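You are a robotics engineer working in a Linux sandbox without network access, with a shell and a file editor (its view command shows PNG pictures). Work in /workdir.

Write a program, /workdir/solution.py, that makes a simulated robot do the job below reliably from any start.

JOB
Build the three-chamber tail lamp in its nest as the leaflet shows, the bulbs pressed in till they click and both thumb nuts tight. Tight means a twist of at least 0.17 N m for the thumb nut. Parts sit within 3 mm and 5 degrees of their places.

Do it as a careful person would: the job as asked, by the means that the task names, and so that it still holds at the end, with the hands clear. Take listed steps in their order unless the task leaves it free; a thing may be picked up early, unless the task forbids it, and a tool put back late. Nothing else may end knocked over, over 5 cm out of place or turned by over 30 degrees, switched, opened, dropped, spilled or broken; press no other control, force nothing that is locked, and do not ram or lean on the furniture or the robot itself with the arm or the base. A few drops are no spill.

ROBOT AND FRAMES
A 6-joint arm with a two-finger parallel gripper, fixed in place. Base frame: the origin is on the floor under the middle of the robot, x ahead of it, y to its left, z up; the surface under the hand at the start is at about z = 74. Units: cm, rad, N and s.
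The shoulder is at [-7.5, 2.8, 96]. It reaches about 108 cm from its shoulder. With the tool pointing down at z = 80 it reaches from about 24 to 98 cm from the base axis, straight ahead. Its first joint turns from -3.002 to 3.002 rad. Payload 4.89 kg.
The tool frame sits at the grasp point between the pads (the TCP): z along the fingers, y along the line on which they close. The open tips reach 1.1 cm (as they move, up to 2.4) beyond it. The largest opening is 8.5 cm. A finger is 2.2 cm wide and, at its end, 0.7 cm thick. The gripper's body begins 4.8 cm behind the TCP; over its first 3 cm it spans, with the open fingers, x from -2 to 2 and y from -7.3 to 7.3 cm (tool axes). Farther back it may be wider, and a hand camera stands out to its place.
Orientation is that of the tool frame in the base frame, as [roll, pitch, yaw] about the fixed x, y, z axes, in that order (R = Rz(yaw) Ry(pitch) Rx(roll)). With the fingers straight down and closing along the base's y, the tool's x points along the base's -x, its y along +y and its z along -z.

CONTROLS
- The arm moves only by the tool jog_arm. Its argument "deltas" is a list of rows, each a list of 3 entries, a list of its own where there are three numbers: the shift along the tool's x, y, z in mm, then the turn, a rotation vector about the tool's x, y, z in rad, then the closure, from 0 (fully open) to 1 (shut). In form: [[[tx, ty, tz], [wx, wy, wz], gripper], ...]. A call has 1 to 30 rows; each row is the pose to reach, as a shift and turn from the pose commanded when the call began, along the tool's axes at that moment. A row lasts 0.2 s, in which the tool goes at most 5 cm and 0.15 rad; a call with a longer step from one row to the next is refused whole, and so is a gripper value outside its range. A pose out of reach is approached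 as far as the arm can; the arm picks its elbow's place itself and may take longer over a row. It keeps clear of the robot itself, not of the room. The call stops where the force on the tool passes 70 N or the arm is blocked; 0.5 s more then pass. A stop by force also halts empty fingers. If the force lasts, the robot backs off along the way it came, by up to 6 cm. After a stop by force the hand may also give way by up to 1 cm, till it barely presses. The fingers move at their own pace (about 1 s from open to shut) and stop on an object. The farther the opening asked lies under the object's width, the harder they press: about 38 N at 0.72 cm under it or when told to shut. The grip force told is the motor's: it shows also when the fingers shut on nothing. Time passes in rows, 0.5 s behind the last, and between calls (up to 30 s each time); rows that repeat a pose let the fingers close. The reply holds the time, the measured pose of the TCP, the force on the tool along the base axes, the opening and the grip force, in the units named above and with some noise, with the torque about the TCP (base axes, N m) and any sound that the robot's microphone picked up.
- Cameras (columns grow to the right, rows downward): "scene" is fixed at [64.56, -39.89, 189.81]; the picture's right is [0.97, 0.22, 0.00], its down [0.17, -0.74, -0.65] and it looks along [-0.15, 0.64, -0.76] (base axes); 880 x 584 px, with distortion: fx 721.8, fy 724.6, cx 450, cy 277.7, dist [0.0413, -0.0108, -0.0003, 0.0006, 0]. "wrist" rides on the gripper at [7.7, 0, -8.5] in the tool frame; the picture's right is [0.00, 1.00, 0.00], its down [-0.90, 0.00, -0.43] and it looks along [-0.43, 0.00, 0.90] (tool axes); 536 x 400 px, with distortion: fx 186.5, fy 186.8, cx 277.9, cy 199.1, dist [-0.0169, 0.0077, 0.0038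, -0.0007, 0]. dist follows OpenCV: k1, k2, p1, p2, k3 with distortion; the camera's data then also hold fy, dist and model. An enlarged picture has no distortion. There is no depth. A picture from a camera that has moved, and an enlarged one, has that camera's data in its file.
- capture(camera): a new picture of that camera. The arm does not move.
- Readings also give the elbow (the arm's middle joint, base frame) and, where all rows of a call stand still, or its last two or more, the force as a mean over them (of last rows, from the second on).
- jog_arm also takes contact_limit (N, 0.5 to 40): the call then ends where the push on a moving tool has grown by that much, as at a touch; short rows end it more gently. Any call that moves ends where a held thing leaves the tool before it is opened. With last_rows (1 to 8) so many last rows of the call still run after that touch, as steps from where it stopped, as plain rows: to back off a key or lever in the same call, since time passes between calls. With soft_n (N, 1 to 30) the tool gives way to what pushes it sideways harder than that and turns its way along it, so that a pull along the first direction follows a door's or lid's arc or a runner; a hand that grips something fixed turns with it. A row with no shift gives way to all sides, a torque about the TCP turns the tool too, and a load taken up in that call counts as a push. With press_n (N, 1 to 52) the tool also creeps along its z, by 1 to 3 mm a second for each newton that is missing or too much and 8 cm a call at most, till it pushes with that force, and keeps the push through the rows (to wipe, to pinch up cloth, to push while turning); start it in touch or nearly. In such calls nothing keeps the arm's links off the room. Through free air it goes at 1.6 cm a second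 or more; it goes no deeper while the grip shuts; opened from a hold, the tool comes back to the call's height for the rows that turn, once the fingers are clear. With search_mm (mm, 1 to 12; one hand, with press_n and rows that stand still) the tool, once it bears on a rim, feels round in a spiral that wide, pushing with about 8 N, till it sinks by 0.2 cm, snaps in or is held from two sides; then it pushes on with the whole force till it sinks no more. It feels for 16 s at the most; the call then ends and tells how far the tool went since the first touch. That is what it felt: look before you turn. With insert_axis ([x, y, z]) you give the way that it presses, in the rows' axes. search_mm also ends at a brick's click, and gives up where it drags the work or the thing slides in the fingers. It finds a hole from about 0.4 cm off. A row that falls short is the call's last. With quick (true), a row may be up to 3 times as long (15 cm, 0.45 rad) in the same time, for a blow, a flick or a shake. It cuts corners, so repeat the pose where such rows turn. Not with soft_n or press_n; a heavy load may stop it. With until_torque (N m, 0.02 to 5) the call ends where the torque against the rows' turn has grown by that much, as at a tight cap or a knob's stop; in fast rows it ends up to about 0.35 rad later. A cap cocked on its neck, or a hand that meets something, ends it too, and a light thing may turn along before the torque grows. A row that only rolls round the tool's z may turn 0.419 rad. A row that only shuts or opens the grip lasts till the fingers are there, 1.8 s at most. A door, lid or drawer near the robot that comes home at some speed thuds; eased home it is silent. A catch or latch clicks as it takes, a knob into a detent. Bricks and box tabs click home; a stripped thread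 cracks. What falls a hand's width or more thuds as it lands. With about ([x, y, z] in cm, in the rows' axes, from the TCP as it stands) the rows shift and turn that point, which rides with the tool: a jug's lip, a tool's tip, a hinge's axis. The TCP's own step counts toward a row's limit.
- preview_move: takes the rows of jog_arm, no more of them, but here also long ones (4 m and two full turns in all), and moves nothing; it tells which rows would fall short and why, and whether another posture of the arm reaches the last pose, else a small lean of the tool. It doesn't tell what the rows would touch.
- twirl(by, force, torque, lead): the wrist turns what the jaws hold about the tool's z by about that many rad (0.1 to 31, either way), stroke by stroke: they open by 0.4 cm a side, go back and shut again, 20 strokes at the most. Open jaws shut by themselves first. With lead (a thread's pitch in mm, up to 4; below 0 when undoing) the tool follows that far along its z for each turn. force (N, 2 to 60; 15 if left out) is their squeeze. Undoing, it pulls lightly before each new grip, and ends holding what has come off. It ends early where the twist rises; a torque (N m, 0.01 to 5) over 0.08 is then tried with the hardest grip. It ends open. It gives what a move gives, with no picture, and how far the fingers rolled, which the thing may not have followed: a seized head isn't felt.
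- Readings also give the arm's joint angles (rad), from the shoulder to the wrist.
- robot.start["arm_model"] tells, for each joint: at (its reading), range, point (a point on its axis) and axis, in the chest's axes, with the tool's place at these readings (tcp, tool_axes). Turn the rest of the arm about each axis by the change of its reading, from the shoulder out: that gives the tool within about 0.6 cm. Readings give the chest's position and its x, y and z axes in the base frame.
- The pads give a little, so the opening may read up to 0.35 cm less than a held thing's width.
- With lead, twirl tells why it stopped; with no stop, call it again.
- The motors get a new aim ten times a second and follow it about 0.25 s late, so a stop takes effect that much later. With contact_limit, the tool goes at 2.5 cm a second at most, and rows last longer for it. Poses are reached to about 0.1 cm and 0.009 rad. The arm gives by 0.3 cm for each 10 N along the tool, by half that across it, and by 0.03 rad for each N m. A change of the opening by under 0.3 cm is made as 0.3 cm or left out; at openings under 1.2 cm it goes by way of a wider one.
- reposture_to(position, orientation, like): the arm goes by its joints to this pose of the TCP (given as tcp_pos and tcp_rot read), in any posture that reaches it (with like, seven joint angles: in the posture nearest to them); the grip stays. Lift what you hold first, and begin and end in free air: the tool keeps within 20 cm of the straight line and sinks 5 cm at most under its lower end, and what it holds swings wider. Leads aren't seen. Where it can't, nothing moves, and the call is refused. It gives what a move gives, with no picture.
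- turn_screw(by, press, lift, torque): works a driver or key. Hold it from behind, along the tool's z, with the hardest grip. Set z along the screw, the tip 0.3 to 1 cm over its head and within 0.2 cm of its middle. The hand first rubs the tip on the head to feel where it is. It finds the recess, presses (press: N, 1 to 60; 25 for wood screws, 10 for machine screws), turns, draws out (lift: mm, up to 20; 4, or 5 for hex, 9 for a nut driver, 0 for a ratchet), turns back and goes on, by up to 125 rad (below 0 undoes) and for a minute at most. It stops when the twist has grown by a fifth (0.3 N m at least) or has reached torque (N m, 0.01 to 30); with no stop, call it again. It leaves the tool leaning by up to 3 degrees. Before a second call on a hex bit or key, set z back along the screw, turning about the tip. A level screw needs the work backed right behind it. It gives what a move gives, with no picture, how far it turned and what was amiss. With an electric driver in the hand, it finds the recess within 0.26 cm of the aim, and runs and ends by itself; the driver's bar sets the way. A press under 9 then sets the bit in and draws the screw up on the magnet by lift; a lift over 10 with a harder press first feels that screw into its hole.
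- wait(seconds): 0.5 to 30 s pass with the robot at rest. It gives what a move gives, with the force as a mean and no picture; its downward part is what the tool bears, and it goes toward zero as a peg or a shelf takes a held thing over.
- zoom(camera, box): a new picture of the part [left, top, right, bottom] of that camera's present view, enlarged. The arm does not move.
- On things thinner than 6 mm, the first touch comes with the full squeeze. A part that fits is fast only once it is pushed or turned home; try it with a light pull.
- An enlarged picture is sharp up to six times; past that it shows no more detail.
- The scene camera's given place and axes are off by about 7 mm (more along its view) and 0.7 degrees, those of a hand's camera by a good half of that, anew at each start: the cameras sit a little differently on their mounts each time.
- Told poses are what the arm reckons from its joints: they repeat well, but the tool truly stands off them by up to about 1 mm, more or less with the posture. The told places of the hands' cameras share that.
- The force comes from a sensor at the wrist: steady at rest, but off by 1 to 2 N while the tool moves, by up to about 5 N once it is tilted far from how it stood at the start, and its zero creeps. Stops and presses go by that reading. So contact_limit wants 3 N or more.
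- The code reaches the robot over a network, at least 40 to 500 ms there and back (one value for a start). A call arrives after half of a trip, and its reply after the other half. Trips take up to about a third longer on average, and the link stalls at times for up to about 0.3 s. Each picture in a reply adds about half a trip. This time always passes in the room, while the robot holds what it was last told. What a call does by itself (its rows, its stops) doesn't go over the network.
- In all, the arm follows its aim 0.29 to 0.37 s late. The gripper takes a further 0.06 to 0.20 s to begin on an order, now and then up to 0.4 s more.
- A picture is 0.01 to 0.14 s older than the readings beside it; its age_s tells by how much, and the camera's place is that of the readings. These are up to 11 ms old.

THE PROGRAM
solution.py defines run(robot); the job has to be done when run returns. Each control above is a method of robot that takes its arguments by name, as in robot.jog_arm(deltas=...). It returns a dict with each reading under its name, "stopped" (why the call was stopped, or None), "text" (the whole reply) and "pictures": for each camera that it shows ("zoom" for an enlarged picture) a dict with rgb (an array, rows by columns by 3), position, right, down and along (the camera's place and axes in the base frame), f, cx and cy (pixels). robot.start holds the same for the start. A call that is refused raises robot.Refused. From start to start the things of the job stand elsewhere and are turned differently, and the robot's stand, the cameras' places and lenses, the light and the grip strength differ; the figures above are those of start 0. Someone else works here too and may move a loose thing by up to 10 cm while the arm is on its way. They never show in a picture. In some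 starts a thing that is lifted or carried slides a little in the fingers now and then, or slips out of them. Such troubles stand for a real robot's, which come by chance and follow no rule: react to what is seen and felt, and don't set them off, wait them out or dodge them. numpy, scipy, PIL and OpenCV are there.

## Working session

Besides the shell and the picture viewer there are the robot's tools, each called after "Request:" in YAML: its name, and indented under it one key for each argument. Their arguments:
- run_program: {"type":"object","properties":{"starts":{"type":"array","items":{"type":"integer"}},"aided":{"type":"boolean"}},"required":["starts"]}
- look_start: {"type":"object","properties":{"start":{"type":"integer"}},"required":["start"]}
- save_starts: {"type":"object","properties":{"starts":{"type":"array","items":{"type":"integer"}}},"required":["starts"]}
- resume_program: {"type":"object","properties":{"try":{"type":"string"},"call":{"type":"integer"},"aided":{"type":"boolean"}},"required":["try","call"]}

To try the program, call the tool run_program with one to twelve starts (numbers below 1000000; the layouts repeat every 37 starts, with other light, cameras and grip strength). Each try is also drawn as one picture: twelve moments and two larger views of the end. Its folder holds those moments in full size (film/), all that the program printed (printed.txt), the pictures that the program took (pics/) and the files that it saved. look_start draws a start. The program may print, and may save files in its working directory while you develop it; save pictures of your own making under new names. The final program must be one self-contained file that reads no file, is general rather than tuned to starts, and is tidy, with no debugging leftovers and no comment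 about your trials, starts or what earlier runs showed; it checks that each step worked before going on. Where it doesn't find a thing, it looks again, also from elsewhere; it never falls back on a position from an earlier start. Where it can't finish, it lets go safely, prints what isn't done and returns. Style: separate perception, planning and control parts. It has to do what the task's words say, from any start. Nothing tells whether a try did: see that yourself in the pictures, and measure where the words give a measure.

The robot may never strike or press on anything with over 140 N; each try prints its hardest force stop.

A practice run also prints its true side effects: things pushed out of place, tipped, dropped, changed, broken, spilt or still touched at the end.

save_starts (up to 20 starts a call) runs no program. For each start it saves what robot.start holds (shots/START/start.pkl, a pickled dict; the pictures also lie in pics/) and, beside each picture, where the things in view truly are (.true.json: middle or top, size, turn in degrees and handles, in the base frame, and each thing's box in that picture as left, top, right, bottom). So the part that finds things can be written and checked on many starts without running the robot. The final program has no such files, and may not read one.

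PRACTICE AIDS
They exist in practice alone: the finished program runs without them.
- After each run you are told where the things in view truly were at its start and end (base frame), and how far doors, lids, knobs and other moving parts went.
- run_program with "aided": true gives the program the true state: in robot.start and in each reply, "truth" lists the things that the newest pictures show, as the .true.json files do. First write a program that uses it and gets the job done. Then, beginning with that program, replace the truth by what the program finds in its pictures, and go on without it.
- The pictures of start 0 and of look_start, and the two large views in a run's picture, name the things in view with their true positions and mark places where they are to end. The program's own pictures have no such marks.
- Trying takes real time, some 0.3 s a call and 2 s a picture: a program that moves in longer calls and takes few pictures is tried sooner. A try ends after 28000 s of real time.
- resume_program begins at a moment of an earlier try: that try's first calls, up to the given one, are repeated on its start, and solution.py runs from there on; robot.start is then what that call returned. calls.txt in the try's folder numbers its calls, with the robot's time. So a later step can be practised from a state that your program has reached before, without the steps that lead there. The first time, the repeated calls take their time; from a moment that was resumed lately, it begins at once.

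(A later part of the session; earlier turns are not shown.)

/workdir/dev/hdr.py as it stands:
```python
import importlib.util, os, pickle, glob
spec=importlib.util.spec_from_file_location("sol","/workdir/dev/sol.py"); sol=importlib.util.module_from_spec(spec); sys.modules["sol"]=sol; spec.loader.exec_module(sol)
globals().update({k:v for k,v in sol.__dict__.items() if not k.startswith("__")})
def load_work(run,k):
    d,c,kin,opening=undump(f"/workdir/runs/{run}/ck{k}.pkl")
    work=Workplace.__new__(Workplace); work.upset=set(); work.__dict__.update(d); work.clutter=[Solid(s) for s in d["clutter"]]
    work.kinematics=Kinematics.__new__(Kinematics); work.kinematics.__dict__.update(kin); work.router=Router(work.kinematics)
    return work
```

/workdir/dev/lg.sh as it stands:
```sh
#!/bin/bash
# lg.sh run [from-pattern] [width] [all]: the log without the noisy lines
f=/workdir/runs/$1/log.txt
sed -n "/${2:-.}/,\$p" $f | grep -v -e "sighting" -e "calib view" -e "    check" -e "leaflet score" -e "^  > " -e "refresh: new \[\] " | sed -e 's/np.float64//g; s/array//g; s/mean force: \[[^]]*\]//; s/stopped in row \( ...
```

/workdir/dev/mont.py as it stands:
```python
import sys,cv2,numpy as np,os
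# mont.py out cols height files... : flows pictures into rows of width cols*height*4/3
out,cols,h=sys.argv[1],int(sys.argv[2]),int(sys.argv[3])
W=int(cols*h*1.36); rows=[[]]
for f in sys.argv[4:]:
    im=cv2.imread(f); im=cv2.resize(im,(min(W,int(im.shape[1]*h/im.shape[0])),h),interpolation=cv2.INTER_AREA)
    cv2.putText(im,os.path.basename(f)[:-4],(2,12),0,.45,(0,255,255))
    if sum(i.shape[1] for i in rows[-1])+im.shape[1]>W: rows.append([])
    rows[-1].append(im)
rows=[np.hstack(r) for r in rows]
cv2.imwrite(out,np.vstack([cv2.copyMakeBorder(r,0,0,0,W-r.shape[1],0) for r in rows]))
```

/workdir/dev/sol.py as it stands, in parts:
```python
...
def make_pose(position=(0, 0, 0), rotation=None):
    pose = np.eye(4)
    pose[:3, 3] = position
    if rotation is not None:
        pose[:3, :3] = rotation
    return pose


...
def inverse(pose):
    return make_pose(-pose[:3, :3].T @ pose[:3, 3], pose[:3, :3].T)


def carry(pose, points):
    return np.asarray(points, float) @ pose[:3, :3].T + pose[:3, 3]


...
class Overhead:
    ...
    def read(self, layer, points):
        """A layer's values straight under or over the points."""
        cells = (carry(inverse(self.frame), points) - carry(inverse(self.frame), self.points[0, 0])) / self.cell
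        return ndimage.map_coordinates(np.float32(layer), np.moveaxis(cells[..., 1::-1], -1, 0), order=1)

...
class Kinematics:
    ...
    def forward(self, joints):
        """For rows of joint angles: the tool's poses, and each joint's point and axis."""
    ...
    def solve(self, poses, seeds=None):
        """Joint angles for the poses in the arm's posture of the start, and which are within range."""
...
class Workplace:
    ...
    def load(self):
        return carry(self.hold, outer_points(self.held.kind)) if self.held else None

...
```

View /workdir/dev/v.png

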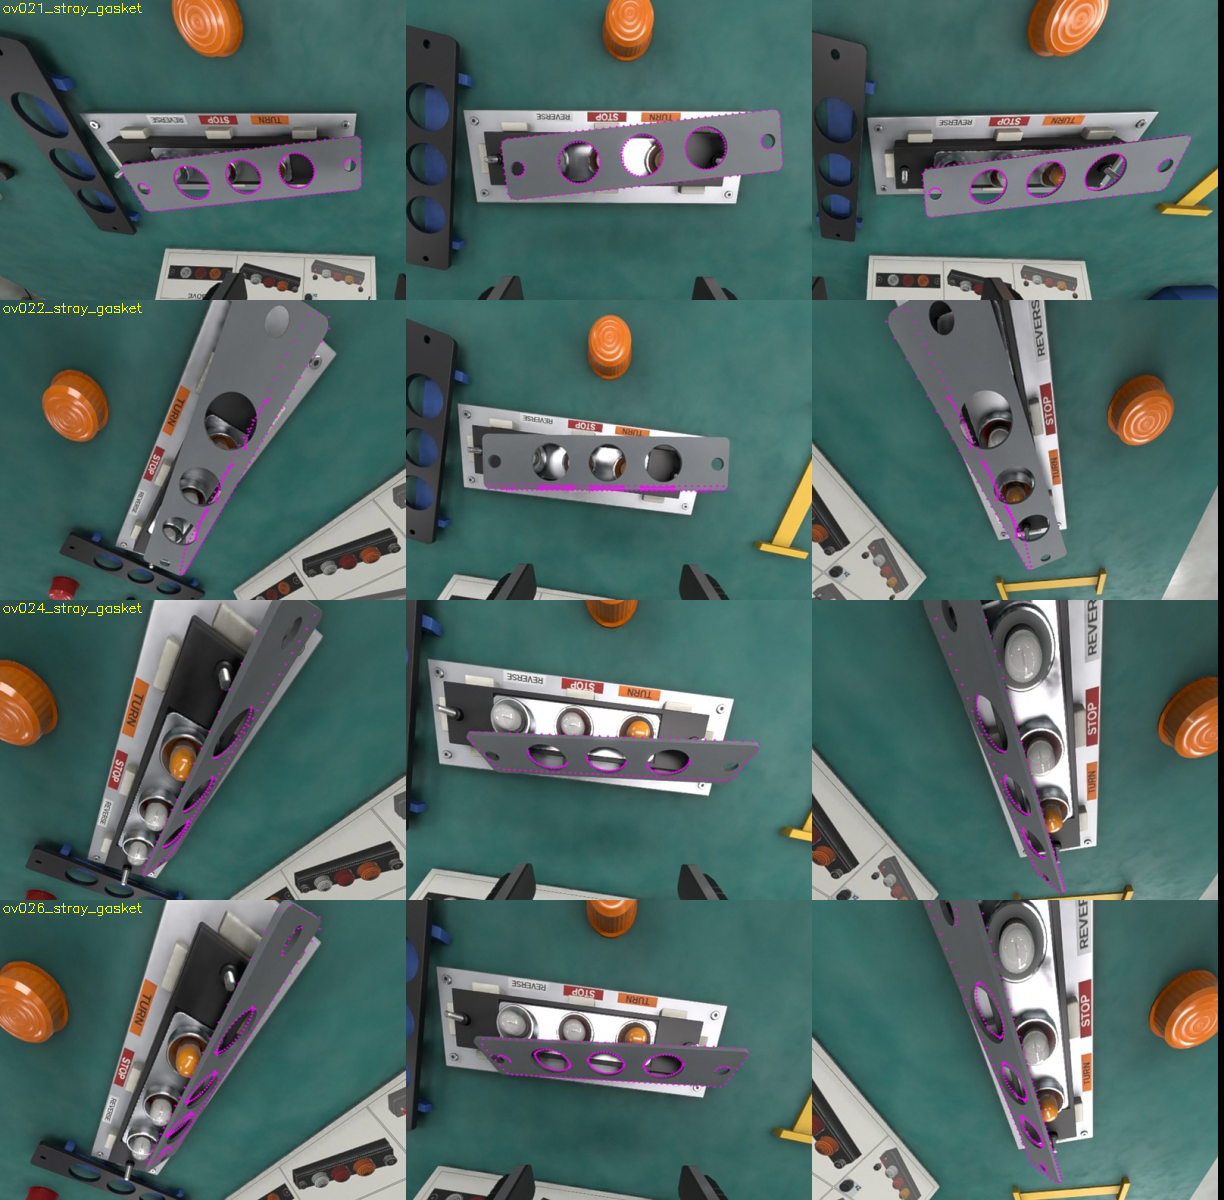

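```bash
cd /workdir && sed -n 110,226p src/b_see.py; dev/lg.sh 028_start5 "CHECKPOINT step 3" 200 all | grep -v -e "guess" -e check | head -48
```

```text
        self.noise = np.hypot(0.5, 0.008 * self.scale)
        span = int(max(reach * self.scale, 3 * self.noise) + 2)
        steps = np.arange(-span, span + 1)
        grid = (self.pixels[:, None] + self.normals[:, None] * steps[:, None]).astype(np.float32)
        profile = sum(cv2.remap(view.smooth, *np.moveaxis(grid + np.float32(k * along[:, None]), 2, 0),
                                cv2.INTER_LINEAR, borderMode=cv2.BORDER_REPLICATE) for k in (-1.5, 0, 1.5)) / 3
        contrast = np.linalg.norm(profile[:, 2:] - profile[:, :-2], axis=2) / (profile[:, 1:-1].mean(2) + 40)
        before, here, after = contrast[:, :-2], contrast[:, 1:-1], contrast[:, 2:]
        self.offsets = steps[2:-2] + np.clip(0.5 * (before - after) / (before - 2 * here + after - 1e-9), -0.5, 0.5)
        strength = np.maximum(here - 0.03, 0)
        self.strength = np.where((here >= before) & (here > after), strength / (strength + 0.1), 0)

    def displacement(self, pose):
        return ((self.view.project(carry(pose, self.model_points)) - self.pixels) * self.normals).sum(1)

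    def agreement(self, displacement, width):
        gap = self.offsets - displacement[:, None]
        return self.strength * np.exp(-0.5 * (gap / width) ** 2)

    def support(self, pose):
        """For each edge sample, from 0 to 1, how well the picture bears it out."""
        return np.minimum(self.agreement(self.displacement(pose), 1.5 * self.noise).max(1) / 0.4, 1)

    def equations(self, pose, width):
        """Weighted rows for a step of the part (6 columns) and of the camera's mount (6 more)."""
        displacement = self.displacement(pose)
        agreement = self.agreement(displacement, max(width * self.scale, 1.2 * self.noise))
        best = agreement.argmax(1)[:, None]
        weight = np.take_along_axis(agreement, best, 1)[:, 0]
        gap = np.take_along_axis(self.offsets, best, 1)[:, 0] - displacement
        points = carry(pose, self.model_points)
        local = self.view.local(points)
        slope = np.c_[self.normals, -(self.normals * local[:, :2]).sum(1) / local[:, 2]]
        slope *= self.view.focal[0] / local[:, 2:]
        in_base = slope @ self.view.pose[:3, :3].T
        rows = np.c_[in_base, np.cross(points - pose[:3, 3], in_base), -slope, -np.cross(local, slope)]
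        weight = np.sqrt(weight * min(1, 60 / self.count)) / np.hypot(self.noise, 0.3 * width * self.scale)
        return rows * weight[:, None], gap * weight


def edge_support(shape, views, pose):
    scans = [scan for scan in (EdgeScan(view, shape, pose, 0.0) for view in views) if scan.count]
    marks = np.concatenate([scan.support(pose) for scan in scans] + [np.zeros(0)])
    return float(marks.sum() / max(len(marks), 25))


def best_shift(shape, views, pose, axes, reach):
    """The shift along two axes, within reach, under which the most edges match."""
    step = max(reach / 10, 0.04)
    shifts = np.array(list(itertools.product(np.arange(-reach, reach + 1e-6, step), repeat=2)))
    total = -0.02 * (shifts ** 2).sum(1) / reach ** 2
    scans = [scan for scan in (EdgeScan(view, shape, pose, 1.5 * reach) for view in views) if scan.count]
    for scan in scans:
        rates = np.array([scan.displacement(shifted(pose, 0.1 * axis)) * 10 for axis in axes])
        blurred = ndimage.gaussian_filter1d(scan.strength, max(0.6 * step * scan.scale, 1), axis=1)
        blurred = np.minimum(blurred / (np.percentile(blurred.max(1), 60) + 1e-6), 1)
        index = np.clip(np.round(shifts @ rates) + blurred.shape[1] // 2, 0, blurred.shape[1] - 1).astype(int)
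        total += blurred[np.arange(scan.count), index].sum(1) / sum(each.count for each in scans)
    return shifted(pose, shifts[total.argmax()] @ np.array(axes))


def fit_pose(shape, views, guess, spread, axes=None, reach=0.3, start=None, mount_spread=None):
    """Moves a model till its edges lie on the picture's.

    spread says how far the pose may be from the guess (three shifts and three turns, along axes).
    With mount_spread the views' common mount is fitted too. Returns the pose and its support.
    """
    axes = np.eye(3) if axes is None else axes
    prior = np.zeros((12, 12))
    prior[:3, :3] = prior[3:6, 3:6] = axes.T
    prior[6:, 6:] = np.eye(6)
    prior /= np.r_[spread, np.full(6, 1e-6) if mount_spread is None else mount_spread][:, None]
    pose = guess if start is None else start
    widths = [width for width in reach * 0.5 ** np.arange(1, 7) if width > 0.015] + [0.0]
    for width in widths:
        scans = [scan for scan in (EdgeScan(view, shape, pose, 3 * width) for view in views) if scan.count]
        for _ in range(3 if scans else 0):
            mount = inverse(views[0].told) @ views[0].pose
            drift = np.r_[pose[:3, 3] - guess[:3, 3], turn_vector(pose[:3, :3] @ guess[:3, :3].T),
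                          np.zeros(6) if mount_spread is None else np.r_[mount[:3, 3], turn_vector(mount[:3, :3])]]
            rows, gaps = zip(*[scan.equations(pose, width) for scan in scans], (prior, -prior @ drift))
            step = np.linalg.lstsq(np.vstack(rows), np.concatenate(gaps), rcond=None)[0]
            pose = make_pose(pose[:3, 3] + step[:3], turn(step[3:6]) @ pose[:3, :3])
            if mount_spread is not None:
                for view in views:
                    view.pose = view.told @ mount @ make_pose(step[6:9], turn(step[9:]))
    return pose, edge_support(shape, views, pose)


def calibrate_mount(views, rough):
    """The hand camera's true seat and the nest's pose, from views of the bare nest taken all round."""
    shape = SHAPES["bare nest"]
    anchors = box_corners((-8, 8), (-4, 4), (2,))
    sightings = []
    for view in views:
        start = best_shift(shape, [view], rough, np.eye(3)[:2], 1.5)
        pose, support = fit_pose(shape, [view], start, (1, 1, 0.6, 0.015, 0.015, 0.05), reach=0.5)
        dbg("   calib view", brief(pose), round(support, 2))  #DEV
        if support > 0.5:
            sightings.append((view.told, view.local(carry(pose, anchors))))

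    def unpack(x):
        return make_pose(x[:3], turn(x[3:6])), make_pose(rough[:3, 3] + x[6:9], rot_z(x[9]) @ rough[:3, :3])

    def misfit(x):
        mount, nest = unpack(x)
        gaps = [(carry(told @ mount, seen) - carry(nest, anchors)).ravel() for told, seen in sightings]
        return np.concatenate(gaps + [0.1 * x[:3], 10 * x[3:6], 0.01 * x[6:]])

    mount, nest = unpack(least_squares(misfit, np.zeros(10), loss="soft_l1", f_scale=0.1).x)
    for view in views:
        view.pose = view.told @ mount
    nest, support = fit_pose(shape, views, nest, (1, 1, 1, 1e-4, 1e-4, 0.05), reach=0.25,
                             mount_spread=(0.4, 0.4, 0.4, 0.008, 0.008, 0.008))
    return inverse(views[0].told) @ views[0].pose, nest, support


CHECKPOINT step 3 call 195
 #196 t372.0 jog_a18 [30.37, 89.5, 88.98] F [0.2, -0.1, -0.4] T [0.04, -0.01, 0.01] w 8.51 0.0
 #199 t376.2 jog_a14 [30.94, 88.41, 84.04] F [-1.9, 1.1, 0.4] T [-0.13, -0.2, -0.02] w 8.51 0.0
located clear bulb [30.139 88.572 74.926] z[-0.125 -0.991 -0.046] h-0.54 0.85
pick clear bulb [29.907 86.739 76.469] z[ 0.096 0.76 -0.643] h82.79 open 3.2 final True cost 0.08891033642450896
 #201 t382.2 jog_a20 [29.9, 86.77, 80.93] F [1.7, 0.7, -0.4] T [-0.01, 0.06, 0.18] w 3.15 0.1
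 #202 t383.6 jog_a3 [29.9, 86.77, 80.93] F [1.7, 0.5, -0.3] T [-0.01, 0.07, 0.18] w 3.15 0.0 
pre-grasp [30.187 88.577 74.952] z[-0.113 -0.992 -0.048] h0.19 0.91 moved [0.048 0.005 0.026]
 #204 t385.1 jog_a2 [30.12, 86.78, 81.04] F [1.5, 0.7, -0.2] T [-0.05, 0.05, 0.17] w 3.15 0.1
 #205 t389.8 jog_a20 {'cl': 5} [30.06, 86.84, 77.44] F [1.6, 0.0, 0.0] T [0.0, 0.05, 0.19] w 3.15 0.1 the forearm leant on something, up to 47 N hardest press of base, trunk or arm so far: 46 N
 #206 t392.1 jog_a3 [30.1, 86.77, 77.3] F [1.3, 0.5, -0.8] T [0.05, 0.01, 0.14] w 1.73 16.2 the forearm leant on something, up to 51 N hardest press of base, trunk or arm so far: 46 N stopped in row 3
 TRUTH clear wedge bulb [30.4, 89.3, 79.4] yaw 176.0 tilt 92
 #207 t394.0 jog_a6 [30.1, 86.85, 81.66] F [1.9, 0.7, -0.7] T [0.0, 0.08, 0.2] w 1.73 21.2 the forearm leant on something, up to 47 N hardest press of base, trunk or arm so far: 46 N
 held steady 0.42 [-0.169 0.008 -0.001] [-0. -0. 0.]
 held loose 0.83 [ 0.325 0.043 -0.017] [-0.005 0.005 -0.009]
in hand clear bulb 0.83 SLID
 TRUTH clear wedge bulb [47.3, 53.3, 84.3] yaw -60.0 tilt 16
 #209 t402.0 jog_a30 [47.98, 51.04, 86.67] F [1.8, 0.4, -0.9] T [0.02, 0.18, 0.15] w 1.68 20.2 hardest press of base, trunk or arm so far: 46 N
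 TRUTH clear wedge bulb [49.2, 48.3, 81.9] yaw -40.0 tilt 3
 #210 t404.4 jog_a8 [50.19, 45.98, 84.15] F [2.0, -0.6, -0.7] T [0.13, 0.15, 0.16] w 1.68 20.3 hardest press of base, trunk or arm so far: 46 N
 held steady 0.75 [-0.004 0.003 -0.002] [-0. 0. 0.009]
 held loose 0.74 [ 0.015 0.004 -0.034] [0. 0.001 0.009]
in hand clear bulb 0.75 
 TRUTH clear wedge bulb [49.5, 48.2, 81.2] yaw -40.0 tilt 2
 #212 t405.8 jog_a2 [50.35, 45.94, 83.51] F [2.0, 0.3, -0.3] T [-0.01, 0.16, 0.2] w 1.68 20.9 hardest press of base, trunk or arm so far: 46 N
 #213 t407.0 jog_a2 [50.28, 45.96, 83.63] F [1.5, 0.0, -0.1] T [0.0, 0.1, 0.14] w 1.68 21.1 hardest press of base, trunk or arm so far: 46 N
 #214 t408.2 jog_a2 [50.17, 45.99, 83.62] F [2.0, -0.4, -0.2] T [0.07, 0.13, 0.16] w 1.68 20.3 hardest press of base, trunk or arm so far: 46 N
 TRUTH clear wedge bulb [49.3, 48.3, 79.9] yaw -40.0 tilt 2
 #215 t409.4 jog_a2 [50.19, 46.0, 82.18] F [2.4, -0.2, -0.7] T [0.09, 0.2, 0.21] w 1.68 20.1 hardest press of base, trunk or arm so far: 46 N
 TRUTH clear wedge bulb [49.3, 48.3, 79.5] yaw -40.0 tilt 3
 #216 t413.0 jog_a18 {'cl': 4} [50.17, 45.98, 81.78] F [2.2, -0.3, 0.0] T [0.08, 0.18, 0.18] w 1.68 20.4 hardest press of base, trunk or arm so far: 46 N TOUCH
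lowered to 0.703 force [ 2.2 -0.3 0. ] [0.08, 0.18, 0.18]
 TRUTH clear wedge bulb [49.4, 48.0, 79.3] yaw -39.0 tilt 18
 #217 t417.0 jog_a8 {'press_n': 4, 'search_mm': 3} [50.37, 45.72, 81.79] F [4.4, 0.0, 1.7] T [0.19, 0.16, 0.14] w 1.68 6.6 the tool went since the first touch: [0.19, -0.27, 0.04] hardest press of bas
searched 0.724 [-0.326 0.081]
SETBACK clear bulb at +6 cm it does not go into its seat
 TRUTH clear wedge bulb [49.8, 48.2, 78.9] yaw -57.0 tilt 60
 #218 t418.5 jog_a19 {'cl': 15} [50.22, 45.73, 83.03] F [1.9, -0.4, -1.1] T [0.15, 0.17, 0.13] w 1.47 0.0 hardest press of base, trunk or arm so far: 46 N stopped in row 5: the held thing left the too
 #219 t419.9 jog_a3 [50.22, 46.07, 84.15] F [1.6, 0.0, -0.7] T [0.07, 0.13, 0.13] w 1.47 0.1 hardest press of base, trunk or arm so far: 46 N
SETBACK clear bulb at +6 cm it has slipped out of the fingers
 #220 t422.9 jog_a11 {'cl': 15} [50.19, 46.06, 87.0] F [2.0, 0.0, -1.6] T [0.15, 0.19, 0.16] w 1.47 0.1 hardest press of base, trunk or arm so far: 46 N
 #221 t426.4 jog_a13 [34.38, 58.79, 96.61] F [-0.7, -0.4, -0.1] T [0.07, -0.12, 0.01] w 8.51 0.1 hardest press of base, trunk or arm so far: 46 N
 #223 t428.8 jog_a7 [49.41, 56.57, 95.42] F [-0.6, 0.1, -0.3] T [-0.02, -0.08, 0.01] w 8.51 0.1 hardest press of base, trunk or arm so far: 46 N
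 #225 t431.3 jog_a7 [51.41, 41.63, 96.8] F [-0.7, 0.4, 0.0] T [-0.05, -0.12, -0.02] w 8.51 0.1 hardest press of base, trunk or arm so far: 46 N
stray clear bulb [49.568 48.205 79.155] z[-0.754 -0.08 0.652] h-110.97 0.57
 #227 t436.4 jog_a11 [50.09, 47.87, 89.66] F [-2.3, 0.6, 0.5] T [-0.07, -0.28, 0.06] w 8.51 0.1 hardest press of base, trunk or arm so far: 46 N
 #229 t440.0 jog_a13 [53.85, 53.06, 87.53] F [-0.9, 0.0, -0.1] T [0.0, -0.14, 0.03] w 8.51 0.0 hardest press of base, trunk or arm so far: 46 N
 #231 t443.8 jog_a13 [49.46, 48.57, 89.78] F [0.7, 0.0, -0.3] T [0.04, 0.07, 0.02] w 8.51 0.0 hardest press of base, trunk or arm so far: 46 N
```

```bash
cd /workdir && grep -l "leant" runs/*/log.txt; grep -h -o -E "(the [a-z ]+ leant on [a-z ]+|hardest press of[^:]*)" runs/*/log.txt | sort | uniq -c; python3 - <<'EOF'
import pickle,numpy as np
s=pickle.load(open('/workdir/shots/0/start.pkl','rb'))
for k,v in s['arm_model'].items(): print(k,v)
EOF
ls runs/028_start5/film | head -20; sed -n 200,210p runs/028_start5/calls.txt
```

```text
runs/028_start5/log.txt
     83 hardest press of base, trunk or arm so far
      3 the forearm leant on something
at [1.36799, 0.25185, 0.0, 1.54339, 1.79455, 1.57045, 1.36816]
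range [[-2.96706, 2.96706], [-1.65806, 1.95477], [0.0, 0.0], [0.03491, 2.86234], [-1.15192, 4.76475], [-2.96706, 2.96706], [-3.05433, 3.05433]]
point [[6.0, 0.0, 0.0], [-7.52, 2.78, 0.0], [-7.52, 2.78, 0.0], [7.45, 10.51, 41.16], [15.15, 47.95, 32.44], [2.71, 50.51, 32.44], [4.72, 60.3, 22.43]]
axis [[0.0, 0.0, 1.0], [-0.9795, 0.2014, 0.0], [0.0, 0.0, 0.0], [-0.9795, 0.2014, 0.0], [0.9795, -0.2014, 0.0], [-0.2014, -0.9795, 0.0006], [-0.0004, -0.0005, -1.0]]
slides [False, False, False, False, False, False, False]
tcp [4.71, 60.29, 8.23]
tool_axes [[-1.0, 0.0003, 0.0004], [0.0003, 1.0, -0.0005], [-0.0004, -0.0005, -1.0]]
00_0s.png
01_27s.png
02_70s.png
03_101s.png
04_128s.png
05_161s.png
06_248s.png
07_311s.png
08_392s.png
09_488s.png
10_673s.png
11_718s.png
200 376.3 s zoom
201 382.2 s jog_arm
202 383.6 s jog_arm
203 383.8 s zoom
204 385.1 s jog_arm
205 389.8 s jog_arm
206 392.1 s jog_arm
207 394.0 s jog_arm
208 394.2 s zoom
209 402.0 s jog_arm
210 404.4 s jog_arm
```

```bash
cd /workdir && python3 dev/mont.py dev/v.png 2 420 runs/028_start5/film/08_392s.png runs/028_start5/film/04_128s.png; cat > /tmp/t.py <<'EOF'
import sys
exec(open('/workdir/dev/hdr.py').read())
w=load_work('028_start5',3); k=w.kinematics
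z=np.array([0.096,0.76,-0.643]); h=np.radians(82.79)
y=np.array([np.sin(h),-np.cos(h),0]); x=np.cross(y,z)
if x[:2]@[np.cos(h),np.sin(h)]<0: y=-y; x=-x
P=make_pose((30.06,86.84,77.44),Rotation.from_matrix(np.c_[x,y,z]).as_matrix())
j,ok=k.solve([P]); print(j,ok)
_,pts,ax=k.forward(j); print(pts[0]); print(ax[0]); print('nest frame',carry(inverse(w.nest.pose),pts[0])); print('leaflet',carry(inverse(w.nest.pose),w.leaflet.position))
EOF
python3 /tmp/t.py
```

```text
[[1.075 1.107 1.313 3.258 1.289 2.896]] [ True]
[[  5.99   -0.01   95.99 ]
 [ -6.156   6.553  95.99 ]
 [ 23.446  33.757 115.   ]
 [ 35.758  56.541  85.569]
 [ 24.588  62.576  85.567]
 [ 28.713  76.06   86.569]]
[[ 0.     0.     1.   ]
 [-0.88   0.475  0.   ]
 [-0.88   0.475 -0.   ]
 [ 0.88  -0.475  0.   ]
 [-0.318 -0.589 -0.743]
 [ 0.095  0.76  -0.643]]
nest frame [[  9.309 -64.605  20.95 ]
 [ -3.922 -68.545  20.95 ]
 [ -2.202 -28.378  39.96 ]
 [ -9.591  -3.557  10.53 ]
 [-21.759  -7.18   10.528]
 [-28.369   5.276  11.53 ]]
leaflet [-0.465 21.287 -1.   ]
```

View /workdir/dev/v.png

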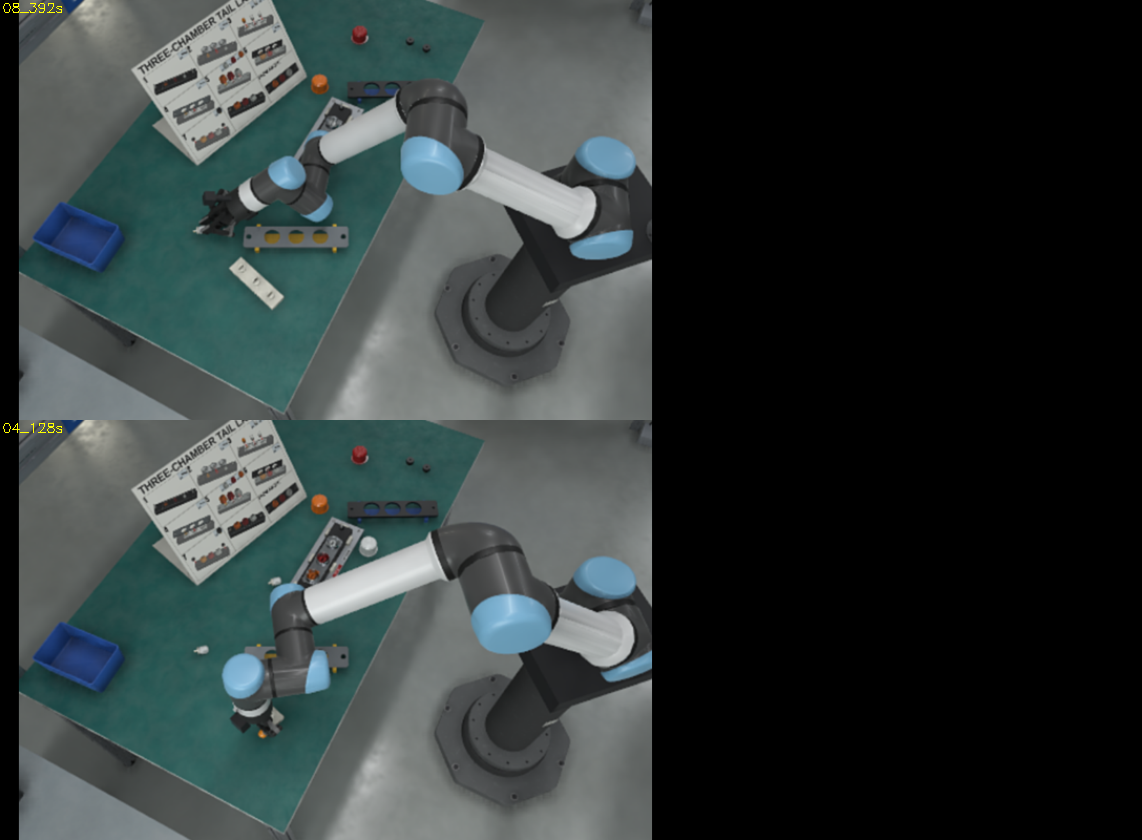

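```bash
cd /workdir && dev/lg.sh 028_start11 "CHECKPOINT step 10" 230 all | grep -B7 -A3 SETBACK | cut -c1-330; dev/lg.sh 028_start11 "." 200 | grep -v guess | sed -n '1,16p' | cut -c1-420
```

```text
 #494 t1178.5 twirl0 {'by': 6.283185307179586, 'force': 15, 'torque': 0.25, 'lead': 1.0} [36.93, -46.51, 81.63] F [0.9, 0.2, 1.0] T [0.0, 0.11, -0.02] w 3.52 0.1 fingers rolled: 6.283 strokes: 3
 #495 t1180.1 jog_a3 [36.93, -46.52, 81.63] F [0.8, 0.1, 0.9] T [0.01, 0.08, -0.01] w 3.2 0.1 
 #496 t1187.1 jog_a30 [36.95, -46.51, 81.65] F [1.3, 0.5, 1.1] T [-0.06, 0.17, -0.02] w 3.2 0.0
 #497 t1188.7 jog_a3 [36.96, -46.48, 81.75] F [0.7, 0.6, 0.5] T [-0.08, 0.09, -0.02] w 3.2 0.1
 #498 t1209.4 twirl0 {'by': 6.283185307179586, 'force': 15, 'torque': 0.25, 'lead': 1.0} [36.95, -46.57, 81.69] F [1.2, 0.5, 0.2] T [-0.05, 0.15, -0.02] w 3.52 0.0 fingers rolled: 6.283 strokes: 3
 #499 t1211.0 jog_a3 [36.95, -46.57, 81.69] F [1.2, 0.5, 0.3] T [-0.04, 0.17, -0.02] w 3.24 0.1 
 #500 t1212.9 jog_a30 [36.71, -46.66, 81.7] F [0.6, 0.4, 1.0] T [-0.04, 0.06, -0.01] w 3.24 0.0 out of reach, approached as far as the arm can: row 5 (row 5: joint 6 at its end (1 is at the shoulder); short by 0.2 cm and 0.122 rad
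SETBACK nut at +12 cm the robot refused: row 1 steps farther than a row can; nothing moved
 #501 t1218.1 jog_a20 {'cl': 15} [36.74, -46.6, 87.08] F [0.7, 1.0, 0.7] T [-0.14, 0.1, -0.03] w 3.24 0.0
 #502 t1220.0 jog_a5 [36.94, -46.57, 86.3] F [0.6, 0.6, 1.0] T [-0.08, 0.06, -0.01] w 0.0 30.6
 #503 t1221.6 jog_a3 [36.94, -46.57, 86.3] F [0.5, 0.4, 1.0] T [-0.05, 0.04, 0.0] w 0.0 31.4 
 TRUTH triple reflector [56.9, -21.9, 74.8] yaw -26.0 tilt 0
 TRUTH lamp gasket [68.6, -15.2, 75.6] yaw -38.0 tilt 0
 TRUTH lamp bezel [24.1, -51.9, 75.8] yaw -42.0 tilt 0
 TRUTH orange lens [8.9, -66.7, 75.8] yaw 59.0 tilt 0
 TRUTH red lens [28.4, -76.8, 75.8] yaw 47.0 tilt 0
 TRUTH white lens [37.5, -26.2, 75.8] yaw -62.0 tilt 0
 TRUTH orange wedge bulb [66.4, -36.1, 75.0] yaw 83.0 tilt 94
 TRUTH clear wedge bulb [50.5, -23.6, 75.0] yaw -76.0 tilt 90
 TRUTH clear wedge bulb [85.6, -22.1, 75.0] yaw 165.0 tilt 94
 TRUTH thumb nut [40.3, -54.4, 74.8] yaw 103.0 tilt 0
 TRUTH thumb nut [24.5, -84.2, 74.8] yaw -99.0 tilt 0
 TRUTH lamp housing [45.3, -38.2, 77.5] yaw -135.0 tilt 0
 TRUTH leaflet [60.3, -64.7, 87.3] yaw -131.0 tilt 0
 TRUTH blue parts rest [24.1, -51.9, 74.7] yaw -132.0 tilt 0
 TRUTH yellow parts rest [68.6, -15.2, 74.7] yaw -128.0 tilt 0
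 TRUTH bulb rack [76.7, -11.0, 75.0] yaw -135.0 tilt 0
```

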